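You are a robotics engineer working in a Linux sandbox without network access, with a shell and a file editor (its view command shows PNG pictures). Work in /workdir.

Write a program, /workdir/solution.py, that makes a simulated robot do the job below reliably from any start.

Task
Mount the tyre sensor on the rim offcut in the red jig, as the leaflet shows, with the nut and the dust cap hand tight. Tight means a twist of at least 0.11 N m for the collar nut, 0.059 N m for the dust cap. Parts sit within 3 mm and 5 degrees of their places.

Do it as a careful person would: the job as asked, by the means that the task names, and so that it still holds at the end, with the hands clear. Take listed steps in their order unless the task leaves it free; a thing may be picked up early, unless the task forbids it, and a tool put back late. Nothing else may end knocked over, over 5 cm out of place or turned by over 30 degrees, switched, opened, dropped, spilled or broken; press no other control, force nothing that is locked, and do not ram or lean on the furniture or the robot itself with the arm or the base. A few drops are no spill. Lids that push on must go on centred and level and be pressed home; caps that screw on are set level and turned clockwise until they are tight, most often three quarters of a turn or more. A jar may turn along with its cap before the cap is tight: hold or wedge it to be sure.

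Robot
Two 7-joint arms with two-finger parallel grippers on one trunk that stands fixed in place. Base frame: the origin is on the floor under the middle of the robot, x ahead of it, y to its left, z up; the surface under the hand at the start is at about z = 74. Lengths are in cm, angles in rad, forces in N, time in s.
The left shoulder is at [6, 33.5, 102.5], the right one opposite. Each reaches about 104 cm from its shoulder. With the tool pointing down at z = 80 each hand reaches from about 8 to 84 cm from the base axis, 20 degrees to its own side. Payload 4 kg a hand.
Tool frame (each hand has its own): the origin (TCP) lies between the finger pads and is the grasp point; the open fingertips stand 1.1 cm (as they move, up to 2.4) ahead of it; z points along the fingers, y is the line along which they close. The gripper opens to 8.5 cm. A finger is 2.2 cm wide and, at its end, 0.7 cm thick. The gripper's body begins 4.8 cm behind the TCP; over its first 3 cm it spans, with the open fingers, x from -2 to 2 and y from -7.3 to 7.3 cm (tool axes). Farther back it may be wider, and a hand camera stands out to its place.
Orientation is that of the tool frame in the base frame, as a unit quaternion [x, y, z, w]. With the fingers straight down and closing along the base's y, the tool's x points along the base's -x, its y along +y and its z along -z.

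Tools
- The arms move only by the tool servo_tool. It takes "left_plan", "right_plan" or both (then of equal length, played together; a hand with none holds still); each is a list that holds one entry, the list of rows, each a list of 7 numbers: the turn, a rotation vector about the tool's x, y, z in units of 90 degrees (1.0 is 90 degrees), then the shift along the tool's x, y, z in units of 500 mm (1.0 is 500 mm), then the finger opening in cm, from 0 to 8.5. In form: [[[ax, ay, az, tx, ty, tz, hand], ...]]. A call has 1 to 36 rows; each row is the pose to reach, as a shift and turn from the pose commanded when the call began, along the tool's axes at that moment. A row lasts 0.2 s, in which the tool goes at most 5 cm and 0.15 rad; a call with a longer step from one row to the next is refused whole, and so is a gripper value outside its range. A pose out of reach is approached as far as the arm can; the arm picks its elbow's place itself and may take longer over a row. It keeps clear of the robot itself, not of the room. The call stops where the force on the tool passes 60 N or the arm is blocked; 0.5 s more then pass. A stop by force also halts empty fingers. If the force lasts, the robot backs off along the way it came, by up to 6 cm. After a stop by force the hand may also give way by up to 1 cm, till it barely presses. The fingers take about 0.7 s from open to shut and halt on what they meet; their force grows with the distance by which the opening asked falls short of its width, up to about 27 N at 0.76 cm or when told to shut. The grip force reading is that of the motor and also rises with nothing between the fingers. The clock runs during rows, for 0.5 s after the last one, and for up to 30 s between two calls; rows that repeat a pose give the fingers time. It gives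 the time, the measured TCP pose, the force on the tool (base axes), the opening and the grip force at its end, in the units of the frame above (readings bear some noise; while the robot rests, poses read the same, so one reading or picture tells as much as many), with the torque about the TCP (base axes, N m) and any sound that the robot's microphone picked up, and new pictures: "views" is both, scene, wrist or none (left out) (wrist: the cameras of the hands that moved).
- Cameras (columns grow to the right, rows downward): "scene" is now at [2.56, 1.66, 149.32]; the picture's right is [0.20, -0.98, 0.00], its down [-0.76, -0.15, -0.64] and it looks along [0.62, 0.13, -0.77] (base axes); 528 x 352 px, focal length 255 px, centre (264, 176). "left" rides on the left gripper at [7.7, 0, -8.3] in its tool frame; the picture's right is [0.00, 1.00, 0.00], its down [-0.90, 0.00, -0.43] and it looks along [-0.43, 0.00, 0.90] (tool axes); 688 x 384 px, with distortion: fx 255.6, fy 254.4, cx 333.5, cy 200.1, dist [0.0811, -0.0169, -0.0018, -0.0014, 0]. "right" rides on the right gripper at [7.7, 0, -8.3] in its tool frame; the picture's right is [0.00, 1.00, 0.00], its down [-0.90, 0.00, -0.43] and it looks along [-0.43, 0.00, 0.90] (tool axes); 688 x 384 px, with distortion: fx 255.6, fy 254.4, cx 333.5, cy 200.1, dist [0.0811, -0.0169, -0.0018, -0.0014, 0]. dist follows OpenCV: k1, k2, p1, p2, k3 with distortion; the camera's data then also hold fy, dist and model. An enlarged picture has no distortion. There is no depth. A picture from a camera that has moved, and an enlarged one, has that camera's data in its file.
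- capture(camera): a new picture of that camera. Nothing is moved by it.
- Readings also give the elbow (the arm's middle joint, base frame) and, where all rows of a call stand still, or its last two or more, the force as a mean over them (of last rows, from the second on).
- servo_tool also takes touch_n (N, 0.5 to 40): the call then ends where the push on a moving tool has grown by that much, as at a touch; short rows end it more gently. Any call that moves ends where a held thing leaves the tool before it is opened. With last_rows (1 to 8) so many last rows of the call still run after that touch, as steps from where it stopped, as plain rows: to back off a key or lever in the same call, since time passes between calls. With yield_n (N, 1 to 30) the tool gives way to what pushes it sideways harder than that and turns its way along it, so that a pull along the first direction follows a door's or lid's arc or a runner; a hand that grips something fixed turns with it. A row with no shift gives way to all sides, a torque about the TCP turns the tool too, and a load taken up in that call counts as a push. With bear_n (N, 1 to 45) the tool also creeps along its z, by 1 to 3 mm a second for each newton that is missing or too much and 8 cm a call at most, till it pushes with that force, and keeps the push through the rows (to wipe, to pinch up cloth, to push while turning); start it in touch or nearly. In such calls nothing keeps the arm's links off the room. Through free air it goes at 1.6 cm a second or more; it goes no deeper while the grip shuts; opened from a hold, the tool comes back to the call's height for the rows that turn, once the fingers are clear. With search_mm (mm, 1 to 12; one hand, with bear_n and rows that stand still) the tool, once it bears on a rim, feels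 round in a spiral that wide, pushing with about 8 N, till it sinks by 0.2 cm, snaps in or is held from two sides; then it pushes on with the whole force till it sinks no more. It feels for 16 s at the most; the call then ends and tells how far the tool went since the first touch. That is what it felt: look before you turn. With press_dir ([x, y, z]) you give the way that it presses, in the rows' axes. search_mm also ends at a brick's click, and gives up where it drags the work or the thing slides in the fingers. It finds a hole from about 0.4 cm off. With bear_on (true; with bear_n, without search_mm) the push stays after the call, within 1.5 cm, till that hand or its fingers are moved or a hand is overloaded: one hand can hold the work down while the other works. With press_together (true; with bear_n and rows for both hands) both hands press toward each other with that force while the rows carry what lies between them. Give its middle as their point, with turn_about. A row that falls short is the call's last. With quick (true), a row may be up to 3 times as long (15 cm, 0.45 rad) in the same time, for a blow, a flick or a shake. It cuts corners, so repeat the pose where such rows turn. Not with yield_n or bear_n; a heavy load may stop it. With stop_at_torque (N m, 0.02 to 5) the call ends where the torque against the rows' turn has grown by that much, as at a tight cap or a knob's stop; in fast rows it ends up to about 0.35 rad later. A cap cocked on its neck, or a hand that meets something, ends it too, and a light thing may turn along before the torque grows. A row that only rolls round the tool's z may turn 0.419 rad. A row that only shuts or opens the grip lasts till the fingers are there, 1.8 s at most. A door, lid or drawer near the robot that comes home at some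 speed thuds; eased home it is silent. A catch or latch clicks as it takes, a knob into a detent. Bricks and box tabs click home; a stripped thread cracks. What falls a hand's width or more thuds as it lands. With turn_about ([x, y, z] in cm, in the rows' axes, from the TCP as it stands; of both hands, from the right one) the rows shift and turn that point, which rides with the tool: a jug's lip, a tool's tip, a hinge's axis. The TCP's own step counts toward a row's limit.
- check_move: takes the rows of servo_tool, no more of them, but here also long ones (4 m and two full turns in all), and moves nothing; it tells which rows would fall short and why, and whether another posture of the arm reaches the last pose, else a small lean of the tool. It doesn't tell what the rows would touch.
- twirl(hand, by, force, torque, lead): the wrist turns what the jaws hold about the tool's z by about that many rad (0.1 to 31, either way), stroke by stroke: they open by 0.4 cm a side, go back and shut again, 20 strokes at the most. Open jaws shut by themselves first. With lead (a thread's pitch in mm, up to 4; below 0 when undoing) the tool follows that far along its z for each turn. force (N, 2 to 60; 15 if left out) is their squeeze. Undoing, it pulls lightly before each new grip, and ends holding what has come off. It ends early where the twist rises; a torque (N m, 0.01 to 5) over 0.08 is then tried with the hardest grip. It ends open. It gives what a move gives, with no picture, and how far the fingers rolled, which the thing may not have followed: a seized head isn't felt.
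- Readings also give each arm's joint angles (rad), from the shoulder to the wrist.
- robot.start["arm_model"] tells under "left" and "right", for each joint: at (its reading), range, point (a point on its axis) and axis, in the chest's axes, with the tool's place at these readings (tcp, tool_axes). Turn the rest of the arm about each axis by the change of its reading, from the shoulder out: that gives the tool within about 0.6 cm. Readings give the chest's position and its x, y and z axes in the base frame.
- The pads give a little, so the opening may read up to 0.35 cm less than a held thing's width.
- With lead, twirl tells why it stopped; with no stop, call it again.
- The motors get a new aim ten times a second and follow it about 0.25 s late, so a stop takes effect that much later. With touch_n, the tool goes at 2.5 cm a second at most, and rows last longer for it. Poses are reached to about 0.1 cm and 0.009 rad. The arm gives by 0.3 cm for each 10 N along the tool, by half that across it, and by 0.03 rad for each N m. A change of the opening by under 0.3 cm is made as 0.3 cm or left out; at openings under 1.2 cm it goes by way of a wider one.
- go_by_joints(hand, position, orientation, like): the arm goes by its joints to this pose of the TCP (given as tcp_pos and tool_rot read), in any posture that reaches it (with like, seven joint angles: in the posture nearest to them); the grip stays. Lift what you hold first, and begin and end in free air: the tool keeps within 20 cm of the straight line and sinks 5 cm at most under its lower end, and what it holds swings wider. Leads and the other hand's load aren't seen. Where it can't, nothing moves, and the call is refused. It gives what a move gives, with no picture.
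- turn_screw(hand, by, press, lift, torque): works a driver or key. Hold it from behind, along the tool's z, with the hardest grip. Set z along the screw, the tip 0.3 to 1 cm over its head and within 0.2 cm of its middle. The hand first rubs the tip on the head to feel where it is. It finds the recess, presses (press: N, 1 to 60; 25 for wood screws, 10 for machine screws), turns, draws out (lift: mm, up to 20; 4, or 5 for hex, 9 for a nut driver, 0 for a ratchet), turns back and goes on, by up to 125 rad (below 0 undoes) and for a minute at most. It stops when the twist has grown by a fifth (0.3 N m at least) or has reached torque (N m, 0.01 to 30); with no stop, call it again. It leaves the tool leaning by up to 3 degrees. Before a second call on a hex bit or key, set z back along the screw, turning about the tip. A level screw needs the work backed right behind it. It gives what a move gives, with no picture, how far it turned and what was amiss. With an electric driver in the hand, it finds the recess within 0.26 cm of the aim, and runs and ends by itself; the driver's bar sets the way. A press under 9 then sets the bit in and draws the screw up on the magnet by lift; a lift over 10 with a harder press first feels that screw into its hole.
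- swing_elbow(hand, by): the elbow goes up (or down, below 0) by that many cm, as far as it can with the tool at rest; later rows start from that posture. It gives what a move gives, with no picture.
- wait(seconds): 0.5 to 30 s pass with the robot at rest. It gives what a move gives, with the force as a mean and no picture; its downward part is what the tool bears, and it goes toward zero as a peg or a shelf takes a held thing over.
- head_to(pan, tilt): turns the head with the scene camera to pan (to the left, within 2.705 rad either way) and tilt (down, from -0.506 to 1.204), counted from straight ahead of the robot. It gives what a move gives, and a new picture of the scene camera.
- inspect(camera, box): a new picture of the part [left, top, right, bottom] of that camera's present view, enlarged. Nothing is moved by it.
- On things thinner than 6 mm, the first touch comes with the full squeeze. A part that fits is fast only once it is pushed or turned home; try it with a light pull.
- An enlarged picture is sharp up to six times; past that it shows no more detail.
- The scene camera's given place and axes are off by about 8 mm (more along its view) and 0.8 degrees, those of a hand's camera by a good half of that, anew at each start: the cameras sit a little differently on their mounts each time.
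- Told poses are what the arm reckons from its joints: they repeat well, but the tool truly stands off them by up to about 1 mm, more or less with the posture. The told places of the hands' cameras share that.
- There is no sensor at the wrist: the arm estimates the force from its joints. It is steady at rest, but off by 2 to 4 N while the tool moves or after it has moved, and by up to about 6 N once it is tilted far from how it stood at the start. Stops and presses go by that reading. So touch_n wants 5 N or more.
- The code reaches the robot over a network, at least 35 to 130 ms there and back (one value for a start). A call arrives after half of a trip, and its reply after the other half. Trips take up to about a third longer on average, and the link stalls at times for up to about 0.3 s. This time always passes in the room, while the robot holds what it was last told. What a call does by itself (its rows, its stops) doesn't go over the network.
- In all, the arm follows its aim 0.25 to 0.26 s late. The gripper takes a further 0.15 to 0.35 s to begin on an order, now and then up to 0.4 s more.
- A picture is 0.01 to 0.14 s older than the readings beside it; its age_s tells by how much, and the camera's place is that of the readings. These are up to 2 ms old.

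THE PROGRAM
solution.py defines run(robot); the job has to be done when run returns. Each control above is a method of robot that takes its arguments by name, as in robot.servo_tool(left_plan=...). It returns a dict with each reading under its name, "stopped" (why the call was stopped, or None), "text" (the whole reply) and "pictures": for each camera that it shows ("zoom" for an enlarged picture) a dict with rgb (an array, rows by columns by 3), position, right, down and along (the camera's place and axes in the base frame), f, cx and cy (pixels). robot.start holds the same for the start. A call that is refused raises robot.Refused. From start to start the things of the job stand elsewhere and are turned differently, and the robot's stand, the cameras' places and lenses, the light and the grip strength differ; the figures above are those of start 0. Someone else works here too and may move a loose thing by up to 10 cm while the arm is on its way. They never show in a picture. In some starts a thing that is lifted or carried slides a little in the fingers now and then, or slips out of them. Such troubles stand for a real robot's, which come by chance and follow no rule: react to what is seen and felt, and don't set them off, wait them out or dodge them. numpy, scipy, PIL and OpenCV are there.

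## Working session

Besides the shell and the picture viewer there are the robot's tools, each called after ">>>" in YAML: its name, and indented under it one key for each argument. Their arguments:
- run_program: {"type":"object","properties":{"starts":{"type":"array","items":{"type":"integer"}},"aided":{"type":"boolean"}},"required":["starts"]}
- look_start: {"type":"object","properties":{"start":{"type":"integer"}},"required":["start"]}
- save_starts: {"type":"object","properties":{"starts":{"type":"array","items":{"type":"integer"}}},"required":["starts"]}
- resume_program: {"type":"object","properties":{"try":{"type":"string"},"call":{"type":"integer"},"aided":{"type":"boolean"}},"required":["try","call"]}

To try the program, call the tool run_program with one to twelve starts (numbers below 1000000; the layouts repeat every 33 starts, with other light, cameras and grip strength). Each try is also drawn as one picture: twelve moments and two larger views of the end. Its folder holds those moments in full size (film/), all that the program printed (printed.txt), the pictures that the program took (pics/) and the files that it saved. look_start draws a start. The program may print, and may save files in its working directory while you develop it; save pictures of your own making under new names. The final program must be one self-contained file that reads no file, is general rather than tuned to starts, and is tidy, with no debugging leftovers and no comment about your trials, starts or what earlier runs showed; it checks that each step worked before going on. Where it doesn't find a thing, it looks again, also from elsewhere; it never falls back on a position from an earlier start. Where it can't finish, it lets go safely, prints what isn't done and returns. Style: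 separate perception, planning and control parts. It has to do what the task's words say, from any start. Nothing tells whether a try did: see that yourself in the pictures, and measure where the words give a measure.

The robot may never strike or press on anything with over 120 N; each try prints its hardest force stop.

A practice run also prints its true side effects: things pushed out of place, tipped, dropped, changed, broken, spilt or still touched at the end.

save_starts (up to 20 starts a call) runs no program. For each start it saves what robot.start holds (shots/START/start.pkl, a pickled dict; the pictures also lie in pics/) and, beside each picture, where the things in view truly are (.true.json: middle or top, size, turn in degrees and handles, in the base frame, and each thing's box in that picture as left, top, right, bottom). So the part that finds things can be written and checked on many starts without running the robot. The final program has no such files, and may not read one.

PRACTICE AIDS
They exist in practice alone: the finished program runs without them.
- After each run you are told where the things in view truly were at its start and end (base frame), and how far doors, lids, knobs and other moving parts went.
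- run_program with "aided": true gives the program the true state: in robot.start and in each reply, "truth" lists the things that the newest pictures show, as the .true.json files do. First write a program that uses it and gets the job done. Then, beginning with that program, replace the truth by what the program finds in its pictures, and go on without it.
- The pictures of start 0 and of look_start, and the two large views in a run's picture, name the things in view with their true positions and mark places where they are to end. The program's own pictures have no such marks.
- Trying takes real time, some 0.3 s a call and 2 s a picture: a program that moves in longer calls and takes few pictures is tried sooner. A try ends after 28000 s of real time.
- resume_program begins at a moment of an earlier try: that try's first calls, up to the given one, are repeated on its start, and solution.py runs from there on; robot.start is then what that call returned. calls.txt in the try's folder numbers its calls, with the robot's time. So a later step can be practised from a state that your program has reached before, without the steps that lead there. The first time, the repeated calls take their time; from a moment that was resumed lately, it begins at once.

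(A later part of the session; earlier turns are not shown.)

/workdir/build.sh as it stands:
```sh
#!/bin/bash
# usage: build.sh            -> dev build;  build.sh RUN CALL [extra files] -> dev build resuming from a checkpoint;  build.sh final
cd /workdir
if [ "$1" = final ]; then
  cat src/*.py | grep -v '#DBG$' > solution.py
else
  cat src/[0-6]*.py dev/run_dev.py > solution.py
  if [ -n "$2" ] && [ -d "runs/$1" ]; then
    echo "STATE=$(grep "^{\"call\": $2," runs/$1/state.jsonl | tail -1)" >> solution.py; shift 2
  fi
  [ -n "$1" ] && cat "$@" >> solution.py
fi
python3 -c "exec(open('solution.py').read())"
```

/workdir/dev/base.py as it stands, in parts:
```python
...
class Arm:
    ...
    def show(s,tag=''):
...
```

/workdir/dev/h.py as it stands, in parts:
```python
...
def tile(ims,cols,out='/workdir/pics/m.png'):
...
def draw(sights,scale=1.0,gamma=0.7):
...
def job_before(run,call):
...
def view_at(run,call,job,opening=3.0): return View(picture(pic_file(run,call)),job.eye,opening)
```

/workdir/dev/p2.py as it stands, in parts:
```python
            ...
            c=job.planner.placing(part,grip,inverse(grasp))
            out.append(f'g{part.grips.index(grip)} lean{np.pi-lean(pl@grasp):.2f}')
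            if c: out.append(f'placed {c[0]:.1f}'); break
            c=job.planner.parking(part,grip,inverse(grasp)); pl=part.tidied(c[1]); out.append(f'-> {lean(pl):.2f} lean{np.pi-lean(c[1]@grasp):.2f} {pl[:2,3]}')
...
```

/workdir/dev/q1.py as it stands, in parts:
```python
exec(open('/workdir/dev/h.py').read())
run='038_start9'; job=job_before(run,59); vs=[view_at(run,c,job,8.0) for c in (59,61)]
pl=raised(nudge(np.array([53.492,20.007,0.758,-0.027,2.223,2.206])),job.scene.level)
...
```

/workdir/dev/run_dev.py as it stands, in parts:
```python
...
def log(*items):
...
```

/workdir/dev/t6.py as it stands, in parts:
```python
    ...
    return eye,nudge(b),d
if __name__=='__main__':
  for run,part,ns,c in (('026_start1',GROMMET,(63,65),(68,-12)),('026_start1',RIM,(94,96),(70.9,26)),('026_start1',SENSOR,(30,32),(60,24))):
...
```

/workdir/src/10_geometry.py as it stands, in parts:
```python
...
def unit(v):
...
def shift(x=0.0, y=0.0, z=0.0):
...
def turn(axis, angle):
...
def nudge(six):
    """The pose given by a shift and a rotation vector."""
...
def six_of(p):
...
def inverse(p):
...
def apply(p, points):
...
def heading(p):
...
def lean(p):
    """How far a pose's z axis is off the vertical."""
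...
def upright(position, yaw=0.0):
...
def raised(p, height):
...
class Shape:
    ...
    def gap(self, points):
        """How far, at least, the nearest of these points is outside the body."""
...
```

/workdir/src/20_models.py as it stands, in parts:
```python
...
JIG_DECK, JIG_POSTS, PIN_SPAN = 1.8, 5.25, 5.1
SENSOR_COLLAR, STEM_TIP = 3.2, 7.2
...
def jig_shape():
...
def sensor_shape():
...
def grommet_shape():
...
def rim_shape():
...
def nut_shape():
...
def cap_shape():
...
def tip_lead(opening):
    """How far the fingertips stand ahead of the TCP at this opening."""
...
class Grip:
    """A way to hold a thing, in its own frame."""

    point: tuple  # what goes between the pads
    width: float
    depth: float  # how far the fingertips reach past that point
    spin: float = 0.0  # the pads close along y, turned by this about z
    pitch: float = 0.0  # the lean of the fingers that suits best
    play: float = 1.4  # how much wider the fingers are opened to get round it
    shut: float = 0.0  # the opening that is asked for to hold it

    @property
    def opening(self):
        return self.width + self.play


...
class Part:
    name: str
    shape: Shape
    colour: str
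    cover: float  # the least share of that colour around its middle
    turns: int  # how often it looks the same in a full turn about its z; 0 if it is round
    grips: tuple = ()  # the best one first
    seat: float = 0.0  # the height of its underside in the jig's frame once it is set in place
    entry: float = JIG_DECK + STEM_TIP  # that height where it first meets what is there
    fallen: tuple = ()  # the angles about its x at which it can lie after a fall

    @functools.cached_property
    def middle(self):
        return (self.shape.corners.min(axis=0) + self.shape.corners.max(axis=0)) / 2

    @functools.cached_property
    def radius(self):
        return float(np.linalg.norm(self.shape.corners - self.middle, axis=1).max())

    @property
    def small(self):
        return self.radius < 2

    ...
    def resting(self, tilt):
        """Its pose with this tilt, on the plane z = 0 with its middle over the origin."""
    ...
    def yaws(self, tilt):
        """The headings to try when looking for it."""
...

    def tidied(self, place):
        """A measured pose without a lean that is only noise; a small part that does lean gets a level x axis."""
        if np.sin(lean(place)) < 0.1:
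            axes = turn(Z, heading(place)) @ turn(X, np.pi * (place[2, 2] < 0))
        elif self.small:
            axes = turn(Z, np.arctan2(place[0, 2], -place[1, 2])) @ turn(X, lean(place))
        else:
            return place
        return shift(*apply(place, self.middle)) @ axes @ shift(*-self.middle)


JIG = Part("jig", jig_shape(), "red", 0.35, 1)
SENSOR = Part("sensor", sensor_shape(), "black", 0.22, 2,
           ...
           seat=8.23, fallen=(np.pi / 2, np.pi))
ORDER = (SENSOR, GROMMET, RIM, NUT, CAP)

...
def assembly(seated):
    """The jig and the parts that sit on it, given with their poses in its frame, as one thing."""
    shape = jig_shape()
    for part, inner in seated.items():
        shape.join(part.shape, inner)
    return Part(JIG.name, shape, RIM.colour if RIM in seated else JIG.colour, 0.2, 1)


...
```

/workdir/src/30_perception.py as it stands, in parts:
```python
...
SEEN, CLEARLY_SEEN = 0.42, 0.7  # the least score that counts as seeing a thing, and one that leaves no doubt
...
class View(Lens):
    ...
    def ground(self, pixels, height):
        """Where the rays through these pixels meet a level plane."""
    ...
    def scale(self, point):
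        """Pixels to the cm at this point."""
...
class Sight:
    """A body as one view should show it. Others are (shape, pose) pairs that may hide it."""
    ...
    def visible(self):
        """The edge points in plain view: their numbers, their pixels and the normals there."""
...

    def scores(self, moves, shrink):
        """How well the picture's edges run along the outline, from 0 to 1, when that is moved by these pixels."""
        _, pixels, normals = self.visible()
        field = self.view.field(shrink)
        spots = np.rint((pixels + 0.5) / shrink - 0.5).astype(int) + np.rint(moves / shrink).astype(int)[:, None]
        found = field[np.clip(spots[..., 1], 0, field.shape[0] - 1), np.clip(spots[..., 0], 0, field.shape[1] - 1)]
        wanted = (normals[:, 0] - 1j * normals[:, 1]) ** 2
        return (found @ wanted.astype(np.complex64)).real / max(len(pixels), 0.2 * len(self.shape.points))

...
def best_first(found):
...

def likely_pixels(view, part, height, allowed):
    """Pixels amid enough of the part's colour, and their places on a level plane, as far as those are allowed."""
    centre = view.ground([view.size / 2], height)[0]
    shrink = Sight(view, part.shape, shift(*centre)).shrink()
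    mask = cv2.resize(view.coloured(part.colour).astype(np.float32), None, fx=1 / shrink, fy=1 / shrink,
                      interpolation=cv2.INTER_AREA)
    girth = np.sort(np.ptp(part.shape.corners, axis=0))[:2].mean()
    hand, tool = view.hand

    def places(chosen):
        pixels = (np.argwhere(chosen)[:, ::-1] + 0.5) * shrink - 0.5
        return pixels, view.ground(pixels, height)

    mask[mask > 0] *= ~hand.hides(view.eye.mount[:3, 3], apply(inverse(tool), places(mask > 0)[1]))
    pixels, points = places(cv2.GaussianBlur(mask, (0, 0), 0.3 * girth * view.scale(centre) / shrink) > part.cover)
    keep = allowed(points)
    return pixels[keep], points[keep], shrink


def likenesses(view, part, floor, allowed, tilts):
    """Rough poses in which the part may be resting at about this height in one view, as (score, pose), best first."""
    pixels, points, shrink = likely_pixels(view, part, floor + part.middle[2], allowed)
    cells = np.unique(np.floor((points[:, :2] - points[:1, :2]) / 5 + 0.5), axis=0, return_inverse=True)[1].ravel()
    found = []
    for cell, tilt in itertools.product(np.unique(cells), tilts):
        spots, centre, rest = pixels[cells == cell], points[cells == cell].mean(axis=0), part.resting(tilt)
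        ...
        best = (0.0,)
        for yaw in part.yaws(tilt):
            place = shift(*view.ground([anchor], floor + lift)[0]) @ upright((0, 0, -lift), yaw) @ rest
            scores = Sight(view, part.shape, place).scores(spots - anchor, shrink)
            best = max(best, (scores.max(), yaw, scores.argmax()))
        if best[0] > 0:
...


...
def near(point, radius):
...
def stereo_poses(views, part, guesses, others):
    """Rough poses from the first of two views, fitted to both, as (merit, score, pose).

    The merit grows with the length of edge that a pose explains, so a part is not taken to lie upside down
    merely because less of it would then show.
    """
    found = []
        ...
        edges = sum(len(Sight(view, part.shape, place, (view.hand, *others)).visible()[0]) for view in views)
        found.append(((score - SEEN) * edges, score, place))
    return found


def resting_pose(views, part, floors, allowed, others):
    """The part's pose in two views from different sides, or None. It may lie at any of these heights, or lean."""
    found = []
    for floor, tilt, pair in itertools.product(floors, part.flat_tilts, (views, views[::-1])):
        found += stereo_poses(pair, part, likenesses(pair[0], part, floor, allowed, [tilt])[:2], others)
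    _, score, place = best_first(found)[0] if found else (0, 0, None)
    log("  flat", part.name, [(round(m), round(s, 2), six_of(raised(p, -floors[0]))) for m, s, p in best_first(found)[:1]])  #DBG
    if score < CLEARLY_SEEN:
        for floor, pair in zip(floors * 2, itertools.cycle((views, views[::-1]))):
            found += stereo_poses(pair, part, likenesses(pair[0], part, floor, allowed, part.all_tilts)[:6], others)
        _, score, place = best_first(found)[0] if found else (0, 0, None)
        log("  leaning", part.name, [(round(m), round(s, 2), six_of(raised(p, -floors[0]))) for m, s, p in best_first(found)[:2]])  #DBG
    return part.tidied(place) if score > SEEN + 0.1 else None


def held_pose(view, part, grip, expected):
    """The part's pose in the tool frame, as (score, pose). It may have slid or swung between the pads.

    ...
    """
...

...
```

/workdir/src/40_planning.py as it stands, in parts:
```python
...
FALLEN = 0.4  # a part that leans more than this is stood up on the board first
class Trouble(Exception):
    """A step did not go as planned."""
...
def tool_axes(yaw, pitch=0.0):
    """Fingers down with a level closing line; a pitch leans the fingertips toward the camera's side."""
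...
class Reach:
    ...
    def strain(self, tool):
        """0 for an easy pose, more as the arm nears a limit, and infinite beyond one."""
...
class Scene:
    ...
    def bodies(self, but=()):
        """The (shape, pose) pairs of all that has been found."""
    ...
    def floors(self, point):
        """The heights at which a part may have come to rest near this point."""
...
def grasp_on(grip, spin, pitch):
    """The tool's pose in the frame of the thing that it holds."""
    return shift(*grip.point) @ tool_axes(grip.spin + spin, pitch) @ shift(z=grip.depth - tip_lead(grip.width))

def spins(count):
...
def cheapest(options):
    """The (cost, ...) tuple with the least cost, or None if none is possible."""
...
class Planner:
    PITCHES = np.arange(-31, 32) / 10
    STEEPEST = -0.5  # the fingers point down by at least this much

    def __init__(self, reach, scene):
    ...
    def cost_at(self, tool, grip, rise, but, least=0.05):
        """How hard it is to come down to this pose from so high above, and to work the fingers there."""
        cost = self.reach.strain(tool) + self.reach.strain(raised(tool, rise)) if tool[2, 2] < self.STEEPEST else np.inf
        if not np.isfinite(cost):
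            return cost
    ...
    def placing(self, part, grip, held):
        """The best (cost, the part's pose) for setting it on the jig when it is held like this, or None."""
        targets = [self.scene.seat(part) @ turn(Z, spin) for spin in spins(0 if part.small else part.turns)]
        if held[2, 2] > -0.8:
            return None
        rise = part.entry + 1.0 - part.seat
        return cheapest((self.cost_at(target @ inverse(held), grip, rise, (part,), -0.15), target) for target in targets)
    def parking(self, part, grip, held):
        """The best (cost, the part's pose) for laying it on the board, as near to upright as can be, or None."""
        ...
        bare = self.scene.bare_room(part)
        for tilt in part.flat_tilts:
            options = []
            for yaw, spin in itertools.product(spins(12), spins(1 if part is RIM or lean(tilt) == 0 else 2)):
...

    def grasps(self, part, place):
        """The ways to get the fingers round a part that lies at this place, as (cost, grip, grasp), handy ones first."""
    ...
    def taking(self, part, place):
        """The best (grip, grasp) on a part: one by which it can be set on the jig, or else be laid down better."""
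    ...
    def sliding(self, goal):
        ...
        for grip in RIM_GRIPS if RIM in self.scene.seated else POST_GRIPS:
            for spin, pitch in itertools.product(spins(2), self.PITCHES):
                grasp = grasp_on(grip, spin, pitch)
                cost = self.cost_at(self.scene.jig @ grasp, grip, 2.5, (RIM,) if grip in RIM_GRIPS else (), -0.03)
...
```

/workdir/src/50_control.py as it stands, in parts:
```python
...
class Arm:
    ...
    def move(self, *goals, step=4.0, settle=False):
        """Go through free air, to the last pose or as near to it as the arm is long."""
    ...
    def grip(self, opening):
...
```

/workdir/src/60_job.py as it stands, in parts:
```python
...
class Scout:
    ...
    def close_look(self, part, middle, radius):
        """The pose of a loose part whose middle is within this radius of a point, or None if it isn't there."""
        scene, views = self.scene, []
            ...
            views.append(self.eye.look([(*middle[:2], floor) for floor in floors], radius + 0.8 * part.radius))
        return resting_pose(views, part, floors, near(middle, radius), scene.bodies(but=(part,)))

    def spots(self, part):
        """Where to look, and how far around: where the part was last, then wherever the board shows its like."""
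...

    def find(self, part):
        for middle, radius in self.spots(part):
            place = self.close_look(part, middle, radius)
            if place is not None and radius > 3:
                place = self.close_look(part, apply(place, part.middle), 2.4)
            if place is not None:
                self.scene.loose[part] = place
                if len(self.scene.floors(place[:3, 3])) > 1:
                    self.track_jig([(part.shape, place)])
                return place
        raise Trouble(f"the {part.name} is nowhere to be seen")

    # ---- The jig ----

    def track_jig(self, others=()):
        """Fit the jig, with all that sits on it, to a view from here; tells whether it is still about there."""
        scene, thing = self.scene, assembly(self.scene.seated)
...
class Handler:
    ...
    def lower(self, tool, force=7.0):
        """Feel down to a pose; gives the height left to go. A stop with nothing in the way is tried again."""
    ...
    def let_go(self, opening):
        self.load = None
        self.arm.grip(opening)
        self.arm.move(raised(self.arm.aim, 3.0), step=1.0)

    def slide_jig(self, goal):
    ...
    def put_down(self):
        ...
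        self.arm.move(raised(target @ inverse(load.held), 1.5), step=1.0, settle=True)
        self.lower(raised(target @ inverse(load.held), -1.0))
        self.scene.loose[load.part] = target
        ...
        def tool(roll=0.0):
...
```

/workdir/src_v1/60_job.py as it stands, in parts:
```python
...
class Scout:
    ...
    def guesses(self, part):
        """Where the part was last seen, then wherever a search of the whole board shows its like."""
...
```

```bash
cd /workdir; python3 - <<'EOF'
import re
def sub(f,a,b,cnt=1):
    s=open(f).read(); assert s.count(a)>=1,(f,a); open(f,'w').write(s.replace(a,b,cnt))
m='src/20_models.py'
sub(m,'''    pitch: float = 0.0  # the lean of the fingers that suits best
''','''    roll: float = 0.0  # the fingers come from above, turned by this about x
    pitch: float = 0.0  # the lean of the fingers that suits best
''')
sub(m,'''    cover: float  # the least share of that colour around its middle
''','''    middle: tuple  # the middle of what has that colour
    cover: float  # the least share of that colour around the middle
''')
sub(m,'''    fallen: tuple = ()  # the angles about its x at which it can lie after a fall

    @functools.cached_property
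    def middle(self):
        return (self.shape.corners.min(axis=0) + self.shape.corners.max(axis=0)) / 2
''','''    fallen: tuple = ()  # the angles about its x at which it can lie after a fall
    topples: tuple = ()  # such angles from which it tips back upright by itself
''')
sub(m,'''axes @ shift(*-self.middle)''','''axes @ inverse(shift(*self.middle))''')
s=open(m).read()
i=s.index('JIG = Part('); j=s.index('ORDER = (')
s=s[:i]+'''JIG = Part("jig", jig_shape(), "red", (0, 0, 3.2), 0.35, 1)
SENSOR = Part("sensor", sensor_shape(), "black", (0, 0, 1.5), 0.22, 2,
              (Grip((0, 0, 2.0), 1.38, 0.7), Grip((0, 0, 1.5), 6.62, 0.0, spin=np.pi / 2)),
              seat=JIG_DECK, entry=3.19, fallen=(np.pi / 2,))
GROMMET = Part("grommet", grommet_shape(), "orange", (0, 0, 0.355), 0.25, 0,
               (Grip((0, 0, 0.12), 1.9, 0.35, pitch=0.3), Grip((0, 0, 0.5), 1.32, 0.17, shut=1.2)),
               seat=JIG_DECK + SENSOR_COLLAR, fallen=(np.pi,), topples=(0.8, 1.1))
RIM = Part("rim", rim_shape(), "grey", (0, 0.415, 1.05), 0.6, 1,
           (*(Grip((x, 0.41, 0.3), 5.57, depth, play=1.9) for x in (0.0, -3.5, 3.5) for depth in (0.55, 0.22)),
            *(Grip((x, -1.9, 0.2), 0.4, 0.6, roll=np.pi / 2, play=1.8) for x in (0.0, -2.7, 2.7, -5.3, 5.3))),
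           seat=JIG_POSTS, fallen=(-2.82,), topples=(-0.6, -0.9, -1.2))
NUT = Part("collar nut", nut_shape(), "grey", (0, 0, 0.935), 0.25, 6,
           (Grip((0, 0, 1.25), 1.41, 0.5, pitch=0.2), Grip((0, 0, 1.0), 1.41, 0.0), Grip((0, 0, 0.1), 1.89, 0.4)),
           seat=6.38, fallen=(1.71, np.pi))
CAP = Part("dust cap", cap_shape(), "green", (0, 0, 0.78), 0.35, 0,
           (Grip((0, 0, 0.9), 1.29, 0.45, pitch=0.1), Grip((0, 0, 0.75), 1.29, -0.05)),
           seat=8.23, fallen=(np.pi / 2, np.pi))
'''+s[j:]
s=s.replace('RIM.colour if RIM in seated else JIG.colour, 0.2, 1)','RIM.colour if RIM in seated else JIG.colour, apply(shift(), shape.corners.max(axis=0) * (0, 0, 0.5)), 0.2, 1)')
s=s.replace('''    return Part(JIG.name, shape, RIM.colour if RIM in seated else JIG.colour, apply(shift(), shape.corners.max(axis=0) * (0, 0, 0.5)), 0.2, 1)''','''    colour, middle = (RIM.colour, (0, 0.4, JIG_POSTS + 0.4)) if RIM in seated else (JIG.colour, JIG.middle)
    return Part(JIG.name, shape, colour, middle, 0.2, 1)''')
s=s.replace('''    def tidied(self, place):''','''    def lies_flat(self, place):
        return any(abs(lean(place) - lean(tilt)) < 0.1 for tilt in self.flat_tilts)

    def tidied(self, place):''')
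open(m,'w').write(s)

p='src/30_perception.py'
s=open(p).read()
i=s.index('def resting_pose('); j=s.index('def held_pose(')
s=s[:i]+'''def resting_pose(views, part, floors, allowed, others):
    """The part in two views from different sides, as (score, pose). It may lie at any of these heights, or lean."""
    found = [(0.0, 0.0, np.eye(4))]
    for floor, tilt, pair in itertools.product(floors, part.flat_tilts, (views, views[::-1])):
        found += stereo_poses(pair, part, likenesses(pair[0], part, floor, allowed, [tilt])[:2], others)
    _, score, place = best_first(found)[0]
    log("  flat", part.name, [(round(m), round(s, 2), six_of(raised(p, -floors[0]))) for m, s, p in best_first(found)[:1]])  #DBG
    if score < CLEARLY_SEEN or not part.lies_flat(place):
        for floor, pair in zip(floors * 2, itertools.cycle((views, views[::-1]))):
            found += stereo_poses(pair, part, likenesses(pair[0], part, floor, allowed, part.all_tilts)[:6], others)
        _, score, place = best_first(found)[0]
        log("  leaning", part.name, [(round(m), round(s, 2), six_of(raised(p, -floors[0]))) for m, s, p in best_first(found)[:2]])  #DBG
    return score, part.tidied(place)


'''+s[j:]
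open(p,'w').write(s)

q='src/40_planning.py'
sub(q,'''    return shift(*grip.point) @ tool_axes(grip.spin + spin, pitch) @ shift(z=grip.depth - tip_lead(grip.width))''',
'''    axes = turn(X, grip.roll) @ tool_axes(grip.spin + spin, pitch)
    return shift(*grip.point) @ axes @ shift(z=grip.depth - tip_lead(grip.width))''')
s=open(q).read()
i=s.index('        for tilt in part.flat_tilts:\n            options = []'); j=s.index('    def grasps(')
s=s[:i]+'''        tipping = itertools.product((0.0, 1.5, 3.0), part.topples)
        for drop, angle in ((0.0, 0.0), *tipping, *((0.0, angle) for angle in part.fallen)):
            options = []
            for yaw, spin in itertools.product(spins(12), spins(1 if part is RIM or angle == 0 else 2)):
                rest = upright((0, 0, drop), yaw) @ part.resting(turn(X, angle)) @ turn(Z, spin) @ level_grip
                if (rest @ inverse(held))[2, 2] < (self.FLATTEST if angle in part.topples else self.STEEPEST):
                    for spot in spots[bare(spots[:, None] + apply(rest, outline)).min(axis=1) > 2.0][:1]:
                        cost = self.cost_at(shift(*spot) @ rest @ inverse(held), grip, 3.0, (part,), 0.0)
                        lengthwise = abs(rest[:2, 2] @ unit((spot - self.reach.shoulder)[:2]))
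                        options.append((cost + 4 * abs(angle) + 2 * drop + 2 * lengthwise, shift(*spot) @ rest))
            if cheapest(options):
                return cheapest(options)
        return None

'''+s[j:]
s=s.replace('''    STEEPEST = -0.5  # the fingers point down by at least this much
''','''    STEEPEST, FLATTEST = -0.5, -0.25  # the fingers point down by at least this much, and to tip a part upright
''')
s=s.replace('''        cost = self.reach.strain(tool) + self.reach.strain(raised(tool, rise)) if tool[2, 2] < self.STEEPEST else np.inf
''','''        cost = self.reach.strain(tool) + self.reach.strain(raised(tool, rise))
''')
s=s.replace('''            for spin, pitch in itertools.product(spins(2), self.PITCHES):
                grasp = grasp_on(grip, spin, pitch)''','''            for spin, pitch in itertools.product(spins(2), self.PITCHES[np.abs(self.PITCHES) < 1.0]):
                grasp = grasp_on(grip, spin, pitch)''')
s=s.replace("if held[2, 2] > -0.8:\n            return None\n        rise","if held[2, 2] > -0.8:\n            return None\n        rise")
open(q,'w').write(s)

j_='src/60_job.py'
s=open(j_).read()
i=s.index('    def find(self, part):'); j=s.index('    # ---- The jig ----')
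s=s[:i]+'''    def find(self, part):
        """Measure where a loose part lies. A doubtful sighting is accepted only when other spots show no better."""
        best = (0.0, None)
        for count, (middle, radius) in enumerate(self.spots(part)):
            found = self.close_look(part, middle, radius)
            if found[0] > SEEN and radius > 3:
                found = self.close_look(part, apply(found[1], part.middle), 2.4)
            best = best_first([found, best])[0]
            if best[0] > max(CLEARLY_SEEN - 0.04 * (count + 1), SEEN + 0.1):
                place = self.scene.loose[part] = best[1]
                if best is found and len(self.scene.floors(place[:3, 3])) > 1:
                    self.track_jig([(part.shape, place)])
                return place
        raise Trouble(f"the {part.name} is nowhere to be seen")

'''+s[j:]
s=s.replace('''"""The pose of a loose part whose middle is within this radius of a point, or None if it isn't there."""''','''"""The best (score, pose) for a loose part whose middle is within this radius of a point."""''')
s=s.replace('''        self.arm.grip(opening)
        self.arm.move(raised(self.arm.aim, 3.0), step=1.0)''','''        self.arm.grip(opening)
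        back = self.arm.aim @ shift(z=-2.0 * (abs(self.arm.aim[2, 1]) > 0.3))
        self.arm.move(back, raised(back, 3.0), step=1.0)''')
s=s.replace("self.lower(raised(target @ inverse(load.held), -1.0))","self.lower(raised(target @ inverse(load.held), -0.6))")
open(j_,'w').write(s)
EOF
grep -n "middle" src/*.py | grep -E "part\.middle|self\.middle|\.middle" | cut -c1-170
```

```text
src/20_models.py:160:        return float(np.linalg.norm(self.shape.corners - self.middle, axis=1).max())
src/20_models.py:181:        x, y, _ = apply(tilt, self.middle)
src/20_models.py:201:        return shift(*apply(place, self.middle)) @ axes @ inverse(shift(*self.middle))
src/20_models.py:233:    colour, middle = (RIM.colour, (0, 0.4, JIG_POSTS + 0.4)) if RIM in seated else (JIG.colour, JIG.middle)
src/30_perception.py:197:    middle = pose(apply(guess, part.middle), axes)
src/30_perception.py:238:    pixels, points, shrink = likely_pixels(view, part, floor + part.middle[2], allowed)
src/30_perception.py:243:        lift = apply(rest, part.middle)[2]
src/30_perception.py:274:    middle, sight = apply(place, part.middle), Sight(other, part.shape, place)
src/40_planning.py:260:        middle, points = apply(place, part.middle), part.shape.contour(np.zeros(3))
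src/60_job.py:91:            yield apply(scene.loose.pop(part), part.middle), 2.4
src/60_job.py:96:                yield apply(guess, part.middle), 2.4
src/60_job.py:106:                found = self.close_look(part, apply(found[1], part.middle), 2.4)
```

```bash
cd /workdir; cat > dev/q2.py <<'EOF'
exec(open('/workdir/dev/h.py').read())
def chain(job,part,pl):
    out=[]
    for step in range(4):
        try: grip,grasp=job.planner.taking(part,pl)
        except Trouble as e: out.append('FAIL'); break
        c=job.planner.placing(part,grip,inverse(grasp)) if lean(pl)<FALLEN else None
        out.append(f'g{part.grips.index(grip)} lean{np.pi-lean(pl@grasp):.2f}')
        if c: out.append(f'placed {c[0]:.1f}'); break
        c=job.planner.parking(part,grip,inverse(grasp)); pl=part.tidied(c[1]); z=apply(pl,part.shape.corners)[:,2].min()-job.scene.level
        out.append(f'-> {lean(pl):.2f} drop {z:.1f} lean{np.pi-lean(c[1]@grasp):.2f} {pl[:2,3]}')
        if any(abs(abs(a)-lean(pl))<0.02 for a in part.topples): pl=upright((*pl[:2,3],job.scene.level),heading(pl))
    return out
if __name__=='__main__' and len(sys.argv)==1:
  for run,calls,part,mid in (('038_start9',(59,61),SENSOR,None),('038_start3',(45,47),SENSOR,None),('038_start9',(229,231),RIM,None),('038_start3',(185,187),RIM,None),('038_start3',(24,26),SENSOR,None)):
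    job=job_before(run,calls[0]); vs=[view_at(run,c,job,8.0) for c in calls]; sc=job.scene
    mid=np.mean([v.ground([v.size/2],sc.level+1.5)[0] for v in vs],axis=0); t=time.time()
    s,pl=resting_pose(vs,part,sc.floors(mid),near(mid,2.4),sc.bodies(but=(part,)))
    print(run,part.name,round(s,2),six_of(raised(pl,-sc.level)),round(time.time()-t,1)); sc.loose[part]=pl; t=time.time()
    print(chain(job,part,pl),round(time.time()-t,1))
EOF
python3 dev/q2.py
```

```text
Still running in the background as job /tmp/bash_jobs.1000/4e32c3a43910 (pid 5453).
```

```bash
cat /tmp/bash_jobs.1000/4e32c3a43910/stdout; nproc; uptime; ps aux | grep python | head
```

```text
2
 06:11:07 up  4:02,  0 users,  load average: 2.00, 1.79, 1.26
agent     5479  0.0  0.0   4320  2668 ?        S    06:11   0:00 grep python
```

```bash
kill -INT 5456; sleep 2; cat /tmp/bash_jobs.1000/4e32c3a43910/stdout; tail -20 /tmp/bash_jobs.1000/4e32c3a43910/stderr
```

```text
  flat sensor [(200, 0.77, array([53.48, 22.96,  0.75,  1.57, -0.01,  0.03]))]
038_start9 sensor 0.77 [53.48 22.96  0.75  1.57 -0.01  0.03] 4.6
['g1 lean0.87', '-> 0.00 drop 0.0 lean0.70 [53.5 23.5]', 'g0 lean0.00', 'placed 0.2'] 3.0
  flat sensor [(196, 0.76, array([73.01,  0.  ,  2.6 ,  1.59, -1.05, -0.34]))]
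Traceback (most recent call last):
  File "/workdir/dev/q2.py", line 18, in <module>
    s,pl=resting_pose(vs,part,sc.floors(mid),near(mid,2.4),sc.bodies(but=(part,)))
         ~~~~~~~~~~~~^^^^^^^^^^^^^^^^^^^^^^^^^^^^^^^^^^^^^^^^^^^^^^^^^^^^^^^^^^^^^
  File "<string>", line 304, in resting_pose
  File "<string>", line 248, in likenesses
  File "<string>", line 162, in scores
KeyboardInterrupt
```

```bash
cd /workdir; python3 - <<'EOF'
def sub(f,a,b,cnt=1):
    s=open(f).read(); assert s.count(a)>=1,(f,a); open(f,'w').write(s.replace(a,b,cnt))
p='src/30_perception.py'
sub(p,'''    def scores(self, moves, shrink):
        """How well the picture's edges run along the outline, from 0 to 1, when that is moved by these pixels."""
        _, pixels, normals = self.visible()
''','''    def scores(self, moves, shrink, stride=1):
        """How well the picture's edges run along the outline, from 0 to 1, when that is moved by these pixels."""
        _, pixels, normals = (column[::stride] for column in self.visible())
''')
sub(p,"max(len(pixels), 0.2 * len(self.shape.points))","max(len(pixels), 0.2 * len(self.shape.points) / stride)")
sub(p,"def likely_pixels(view, part, height, allowed):","def likely_pixels(view, part, height, allowed, stride):")
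sub(p,"shift(*centre)).shrink()","shift(*centre)).shrink(1 / stride)")
sub(p,'''def likenesses(view, part, floor, allowed, tilts):
    """Rough poses in which the part may be resting at about this height in one view, as (score, pose), best first."""
    pixels, points, shrink = likely_pixels(view, part, floor + part.middle[2], allowed)
''','''def likenesses(view, part, floor, allowed, tilts, stride=1):
    """Rough poses in which the part may be resting at about this height in one view, as (score, pose), best first."""
    pixels, points, shrink = likely_pixels(view, part, floor + part.middle[2], allowed, stride)
''')
sub(p,"for yaw in part.yaws(tilt):","for yaw in part.yaws(tilt)[::stride]:")
sub(p,".scores(spots - anchor, shrink)",".scores(spots - anchor, shrink, stride)")
sub(p,'''            found += stereo_poses(pair, part, likenesses(pair[0], part, floor, allowed, part.all_tilts)[:6], others)
''','''            guesses = likenesses(pair[0], part, floor, allowed, part.all_tilts, 3 if part is SENSOR else 1)
            found += stereo_poses(pair, part, guesses[:6], others)
''')
EOF
sed -i 's/print(run,part.name,round(s,2)/print(run,part.name,round(s,2)/' dev/q2.py; OMP_NUM_THREADS=1 timeout 560 python3 -u dev/q2.py
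```

```text
  flat sensor [(200, 0.77, array([53.48, 22.96,  0.75,  1.57, -0.01,  0.03]))]
038_start9 sensor 0.77 [53.48 22.96  0.75  1.57 -0.01  0.03] 4.9
['g1 lean0.87', '-> 0.00 drop 0.0 lean0.70 [53.5 23.5]', 'g0 lean0.00', 'placed 0.2'] 3.0
  flat sensor [(196, 0.76, array([73.01,  0.  ,  2.6 ,  1.59, -1.05, -0.34]))]
  leaning sensor [(196, 0.76, array([73.01,  0.  ,  2.6 ,  1.59, -1.05, -0.34])), (195, 0.76, array([73.  ,  0.  ,  2.6 , -1.29, -1.95,  1.64]))]
038_start3 sensor 0.76 [73.01  0.    2.6   1.59 -1.05 -0.34] 84.3
['g1 lean0.43', '-> 1.57 drop 0.0 lean0.63 [58.  17.5]', 'g1 lean0.87', '-> 0.00 drop 0.0 lean0.70 [56.5 19. ]', 'g0 lean0.00', 'placed 0.1'] 3.4
  flat rim [(113, 0.66, array([64.62, 10.63,  0.09,  0.21, -0.49, -2.03]))]
  leaning rim [(240, 0.75, array([63.43, 11.39,  4.47, -0.66,  1.12, -1.83])), (240, 0.75, array([63.42, 11.39,  4.47, -0.66,  1.12, -1.83]))]
038_start9 rim 0.75 [63.43 11.39  4.47 -0.66  1.12 -1.83] 172.9
['g8 lean0.47', '-> 0.60 drop 0.0 lean0.97 [58.   40.56]', 'g1 lean0.00', 'placed 0.2'] 2.3
  flat rim [(149, 0.76, array([64.82,  4.55,  1.61, -0.19,  0.22, -1.71]))]
  leaning rim [(155, 0.66, array([70.08,  3.68,  5.02, -1.37, -1.15,  1.06])), (149, 0.76, array([64.82,  4.55,  1.61, -0.19,  0.22, -1.71]))]
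038_start3 rim 0.66 [70.08  3.68  5.02 -1.37 -1.15  1.06] 204.8
['g7 lean0.11', '-> 0.60 drop 0.0 lean0.97 [59.97 19.81]', 'g1 lean0.00', 'placed 0.4'] 2.8
  flat sensor [(191, 0.78, array([64.95, 33.88,  0.05, -0.01, -0.01,  1.56]))]
038_start3 sensor 0.78 [64.93 33.88  0.05  0.    0.    1.56] 6.7
['g0 lean0.00', 'placed 0.1'] 0.2
```

```bash
cd /workdir; cat > dev/q3.py <<'EOF'
exec(open('/workdir/dev/h.py').read())
run='038_start3'; job=job_before(run,185); vs=[view_at(run,c,job,8.0) for c in (185,187)]
ims=[]
for six in ([70.08,3.68,5.02,-1.37,-1.15,1.06],[64.82,4.55,1.61,-0.19,0.22,-1.71]):
    pl=raised(nudge(np.array(six)),job.scene.level)
    for v in vs: ims.append(draw([Sight(v,RIM.shape,pl,(v.hand,*job.scene.bodies(but=(RIM,))))],1.0))
os.path.exists('pics/m.png') and os.remove('pics/m.png')
tile(ims,2)
EOF
python3 dev/q3.py; grep -E "rim|jig" runs/038_start3/*.txt | grep -iE "end|tru" | head -5; ls runs/038_start3
```

```text
calls.txt
film
film.png
log.txt
pics
pics.txt
printed.txt
solution.py
state.jsonl
```

View /workdir/pics/m.png

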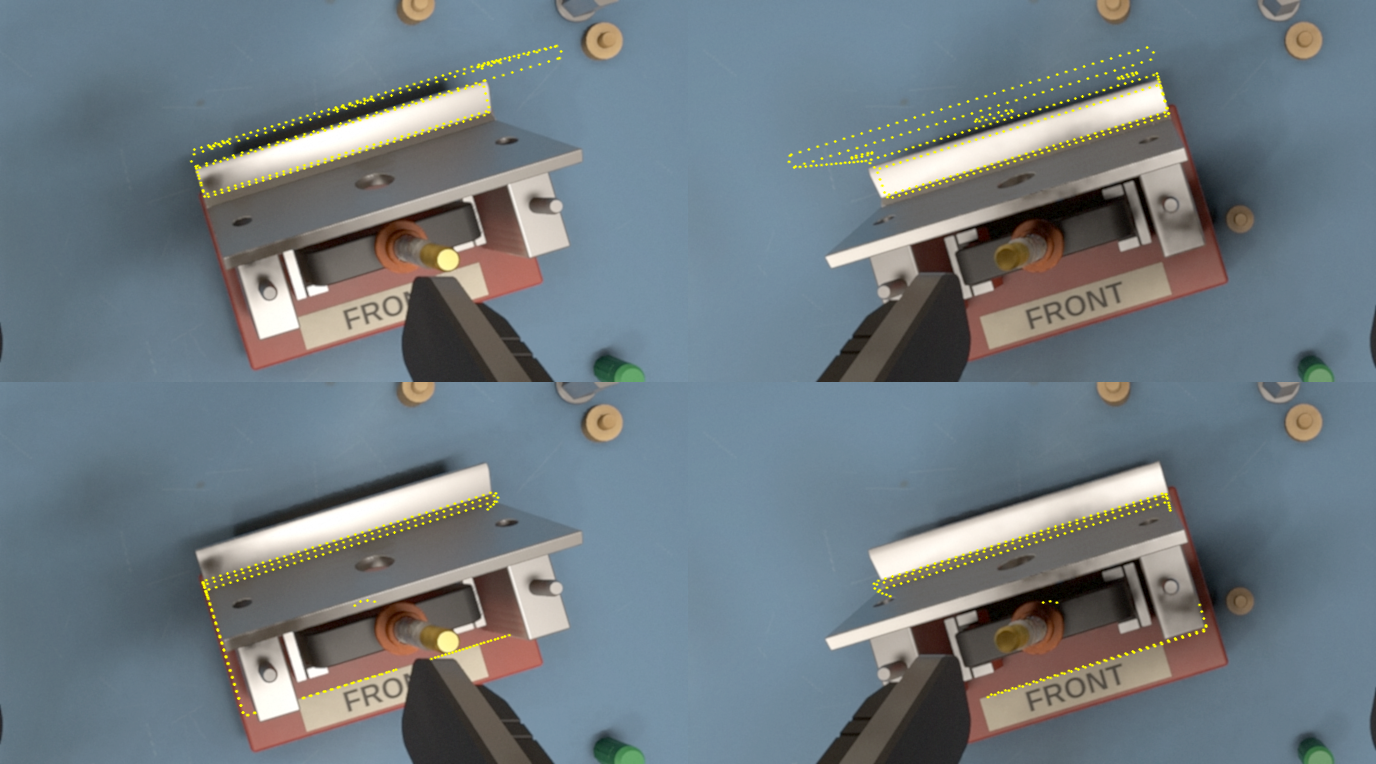

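```bash
cd /workdir; python3 - <<'EOF'
def sub(f,a,b,cnt=1):
    s=open(f).read(); assert s.count(a)>=1,(f,a); open(f,'w').write(s.replace(a,b,cnt))
p='src/30_perception.py'
sub(p,'''0.3 * girth * view.scale(centre) / shrink) > part.cover)''','''0.3 * girth * view.scale(centre) / shrink) > cover)''')
sub(p,'''    hand, tool = view.hand

    def places''','''    cover = part.cover / stride**2
    hand, tool = view.hand

    def places''')
sub(p,"part.all_tilts, 3 if part is SENSOR else 1)","part.all_tilts, 1 if part.small else 2 + (part is SENSOR))")
sub(p,'''        found.append(((score - SEEN) * edges, score, place))
''','''        sunk = max([0.0] + [-shape.gap(apply(inverse(at) @ place, part.shape.points)) - 0.2 for shape, at in others])
        score -= 0.4 * min(sunk, 0.6)
        found.append(((score - SEEN) * edges, score, place))
''')
sub(p,'''    merely because less of it would then show.
''','''    merely because less of it would then show. A pose that sinks into another body loses by that.
''')
j='src/60_job.py'
sub(j,'''        return resting_pose(views, part, floors, near(middle, radius), scene.bodies(but=(part,)))''','''        return resting_pose(views, part, floors, near(middle, radius + 0.3 * part.radius), scene.bodies(but=(part,)))''')
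sub('dev/q2.py','near(mid,2.4)','near(mid,2.4+0.3*part.radius)')
EOF
OMP_NUM_THREADS=1 timeout 570 python3 -u dev/q2.py
```

```text
  flat sensor [(200, 0.77, array([53.48, 22.96,  0.75,  1.57, -0.01,  0.03]))]
038_start9 sensor 0.77 [53.48 22.96  0.75  1.57 -0.01  0.03] 7.2
['g1 lean0.87', '-> 0.00 drop 0.0 lean0.70 [53.5 23.5]', 'g0 lean0.00', 'placed 0.2'] 3.8
  flat sensor [(196, 0.76, array([73.  ,  0.  ,  2.59,  1.59, -1.05, -0.34]))]
  leaning sensor [(196, 0.76, array([73.  ,  0.  ,  2.59,  1.59, -1.05, -0.34])), (196, 0.76, array([73.  ,  0.  ,  2.6 ,  1.59, -1.05, -0.34]))]
038_start3 sensor 0.76 [73.    0.    2.59  1.59 -1.05 -0.34] 163.2
['g1 lean0.43', '-> 1.57 drop 0.0 lean0.63 [58.  17.5]', 'g1 lean0.87', '-> 0.00 drop 0.0 lean0.70 [56.5 19. ]', 'g0 lean0.00', 'placed 0.1'] 3.3
  flat rim [(69, np.float64(0.56), array([64.45, 10.81,  3.59, -2.25, -1.34,  0.4 ]))]
  leaning rim [(115, 0.65, array([64.75, 10.7 ,  3.72, -0.96,  1.57, -1.58])), (78, 0.54, array([64.68, 10.88,  5.05, -0.23,  1.54, -0.8 ]))]
038_start9 rim 0.65 [64.75 10.7   3.72 -0.96  1.57 -1.58] 152.3
['g8 lean0.03', '-> 0.60 drop 0.0 lean0.97 [58.   40.56]', 'g1 lean0.00', 'placed 0.2'] 2.8
  flat rim [(158, 0.74, array([67.6 ,  4.12, -1.11,  0.24, -0.24, -1.71]))]
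  leaning rim [(158, 0.74, array([67.6 ,  4.12, -1.11,  0.24, -0.24, -1.71])), (139, 0.72, array([67.45,  3.91, -0.86,  0.17, -0.24, -1.71]))]
038_start3 rim 0.74 [67.6   4.12 -1.11  0.24 -0.24 -1.71] 155.7
['FAIL'] 2.1
  flat sensor [(186, 0.77, array([64.94, 33.88,  0.05, -0.01, -0.01,  1.56]))]
038_start3 sensor 0.77 [64.93 33.88  0.05  0.    0.    1.56] 12.6
['g0 lean0.00', 'placed 0.1'] 0.3
```

```bash
cd /workdir; python3 - <<'EOF'
def sub(f,a,b,cnt=1):
    s=open(f).read(); assert s.count(a)>=1,(f,a); open(f,'w').write(s.replace(a,b,cnt))
p='src/30_perception.py'
sub(p,'''0.3 * girth * view.scale(centre) / shrink) > cover)''','''0.3 * girth * view.scale(centre) / shrink) > part.cover)''')
sub(p,'''    cover = part.cover / stride**2
''','')
sub(p,"part.all_tilts, 1 if part.small else 2 + (part is SENSOR))","part.all_tilts, 3 if part is SENSOR else 1)")
j='src/60_job.py'
sub(j,'''near(middle, radius + 0.3 * part.radius)''','''near(middle, radius)''')
EOF
./build.sh
```

```text
(no output)
```

>>> run_program:
  starts: [36,38,45,42]

```text
start 36: the program ran to its end; ended at 596 s after 185 calls; force stops 0; side effects: none; picture: runs/039_start36/film.png
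truly, at the start (base frame, cm): valve jig middle [64.7, 4.3, 78.3], turned -99.0 degrees; upright tyre sensor middle [64.9, 33.8, 78.7], turned -90.0 degrees; sealing grommet middle [73.0, -2.1, 76.3], turned -90.0 degrees; wheel rim offcut middle [75.8, 35.8, 76.9], turned -90.0 degrees; collar nut middle [70.1, -9.0, 76.0], turned -70.0 degrees; dust cap middle [54.4, -3.2, 75.9], turned 162.0 degrees; blue parts board middle [68.0, 13.9, 75.1], turned -90.0 degrees
truly, at the end (base frame, cm): valve jig middle [64.8, 4.4, 78.3], turned -99.0 degrees; upright tyre sensor middle [64.8, 4.4, 80.5], turned -99.0 degrees; sealing grommet middle [64.8, 4.4, 80.5], turned -136.0 degrees; wheel rim offcut middle [65.2, 4.4, 81.4], turned -99.0 degrees; collar nut middle [64.8, 4.4, 81.8], turned -153.0 degrees; dust cap middle [64.8, 4.4, 83.9], turned 171.0 degrees; blue parts board middle [68.0, 13.9, 75.1], turned -90.0 degrees; valve mount leaflet middle [94.8, 14.0, 87.3], turned -90.0 degrees

start 38: the program ran to its end; ended at 895 s after 276 calls; force stops 0; side effects: none; picture: runs/039_start38/film.png
truly, at the start (base frame, cm): valve jig middle [69.2, 10.4, 78.3], turned -55.0 degrees; upright tyre sensor middle [65.0, 34.0, 78.7], turned -90.0 degrees; sealing grommet middle [73.0, -2.0, 76.3], turned -90.0 degrees; wheel rim offcut middle [75.9, 36.0, 76.9], turned -90.0 degrees; collar nut middle [68.0, -9.0, 76.4], turned -90.0 degrees; dust cap middle [52.7, -0.6, 75.9], turned -17.0 degrees; blue parts board middle [68.0, 14.0, 75.1], turned -90.0 degrees
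truly, at the end (base frame, cm): valve jig middle [69.2, 10.4, 78.3], turned -56.0 degrees; upright tyre sensor middle [69.2, 10.5, 80.5], turned -56.0 degrees; wheel rim offcut middle [69.5, 10.7, 81.4], turned -56.0 degrees; collar nut middle [69.2, 10.5, 81.8], turned -167.0 degrees; dust cap middle [69.2, 10.5, 83.9], turned -1.0 degrees; blue parts board middle [68.0, 14.0, 75.1], turned -90.0 degrees; valve mount leaflet middle [95.1, 15.4, 87.3], turned -91.0 degrees

start 45: the program ran to its end; ended at 899 s after 250 calls; force stops 0; side effects: none; picture: runs/039_start45/film.png
truly, at the start (base frame, cm): valve jig middle [70.3, -0.7, 78.3], turned -113.0 degrees; upright tyre sensor middle [65.0, 19.0, 78.7], turned -90.0 degrees; sealing grommet middle [73.0, -17.0, 76.3], turned -90.0 degrees; wheel rim offcut middle [75.9, 21.0, 76.9], turned -90.0 degrees; collar nut middle [66.0, -23.1, 76.0], turned 83.0 degrees; dust cap middle [62.7, 9.1, 75.9], turned -77.0 degrees
truly, at the end (base frame, cm): valve jig middle [68.6, 0.5, 78.3], turned -112.0 degrees; upright tyre sensor middle [68.6, 0.5, 80.5], turned -112.0 degrees; sealing grommet middle [68.6, 0.5, 80.5], turned -151.0 degrees; wheel rim offcut middle [69.0, 0.3, 81.4], turned -112.0 degrees; collar nut middle [68.6, 0.5, 81.8], turned -1.0 degrees; dust cap middle [68.6, 0.5, 83.9], turned -84.0 degrees; blue parts board middle [68.0, -1.0, 75.1], turned -90.0 degrees; valve mount leaflet middle [94.8, -1.0, 87.3], turned -90.0 degrees

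start 42: the program ran to its end; ended at 629 s after 203 calls; force stops 0; side effects: none; picture: runs/039_start42/film.png
truly, at the start (base frame, cm): valve jig middle [61.5, 12.6, 78.3], turned -119.0 degrees; upright tyre sensor middle [60.0, 29.0, 78.7], turned -90.0 degrees; sealing grommet middle [68.0, -7.0, 76.3], turned -90.0 degrees; wheel rim offcut middle [70.9, 31.0, 76.9], turned -90.0 degrees; collar nut middle [63.0, -14.0, 76.4], turned -90.0 degrees; dust cap middle [54.0, 2.4, 75.9], turned -168.0 degrees; blue parts board middle [63.0, 9.0, 75.1], turned -90.0 degrees
truly, at the end (base frame, cm): valve jig middle [61.5, 12.6, 78.3], turned -119.0 degrees; upright tyre sensor middle [61.5, 12.6, 80.5], turned -119.0 degrees; sealing grommet middle [61.5, 12.6, 80.5], turned -163.0 degrees; wheel rim offcut middle [61.9, 12.4, 81.4], turned -119.0 degrees; collar nut middle [61.5, 12.6, 81.8], turned -100.0 degrees; dust cap middle [61.5, 12.6, 83.9], turned -167.0 degrees; blue parts board middle [63.0, 9.0, 75.1], turned -90.0 degrees; valve mount leaflet middle [89.8, 9.0, 87.3], turned -90.0 degrees
```

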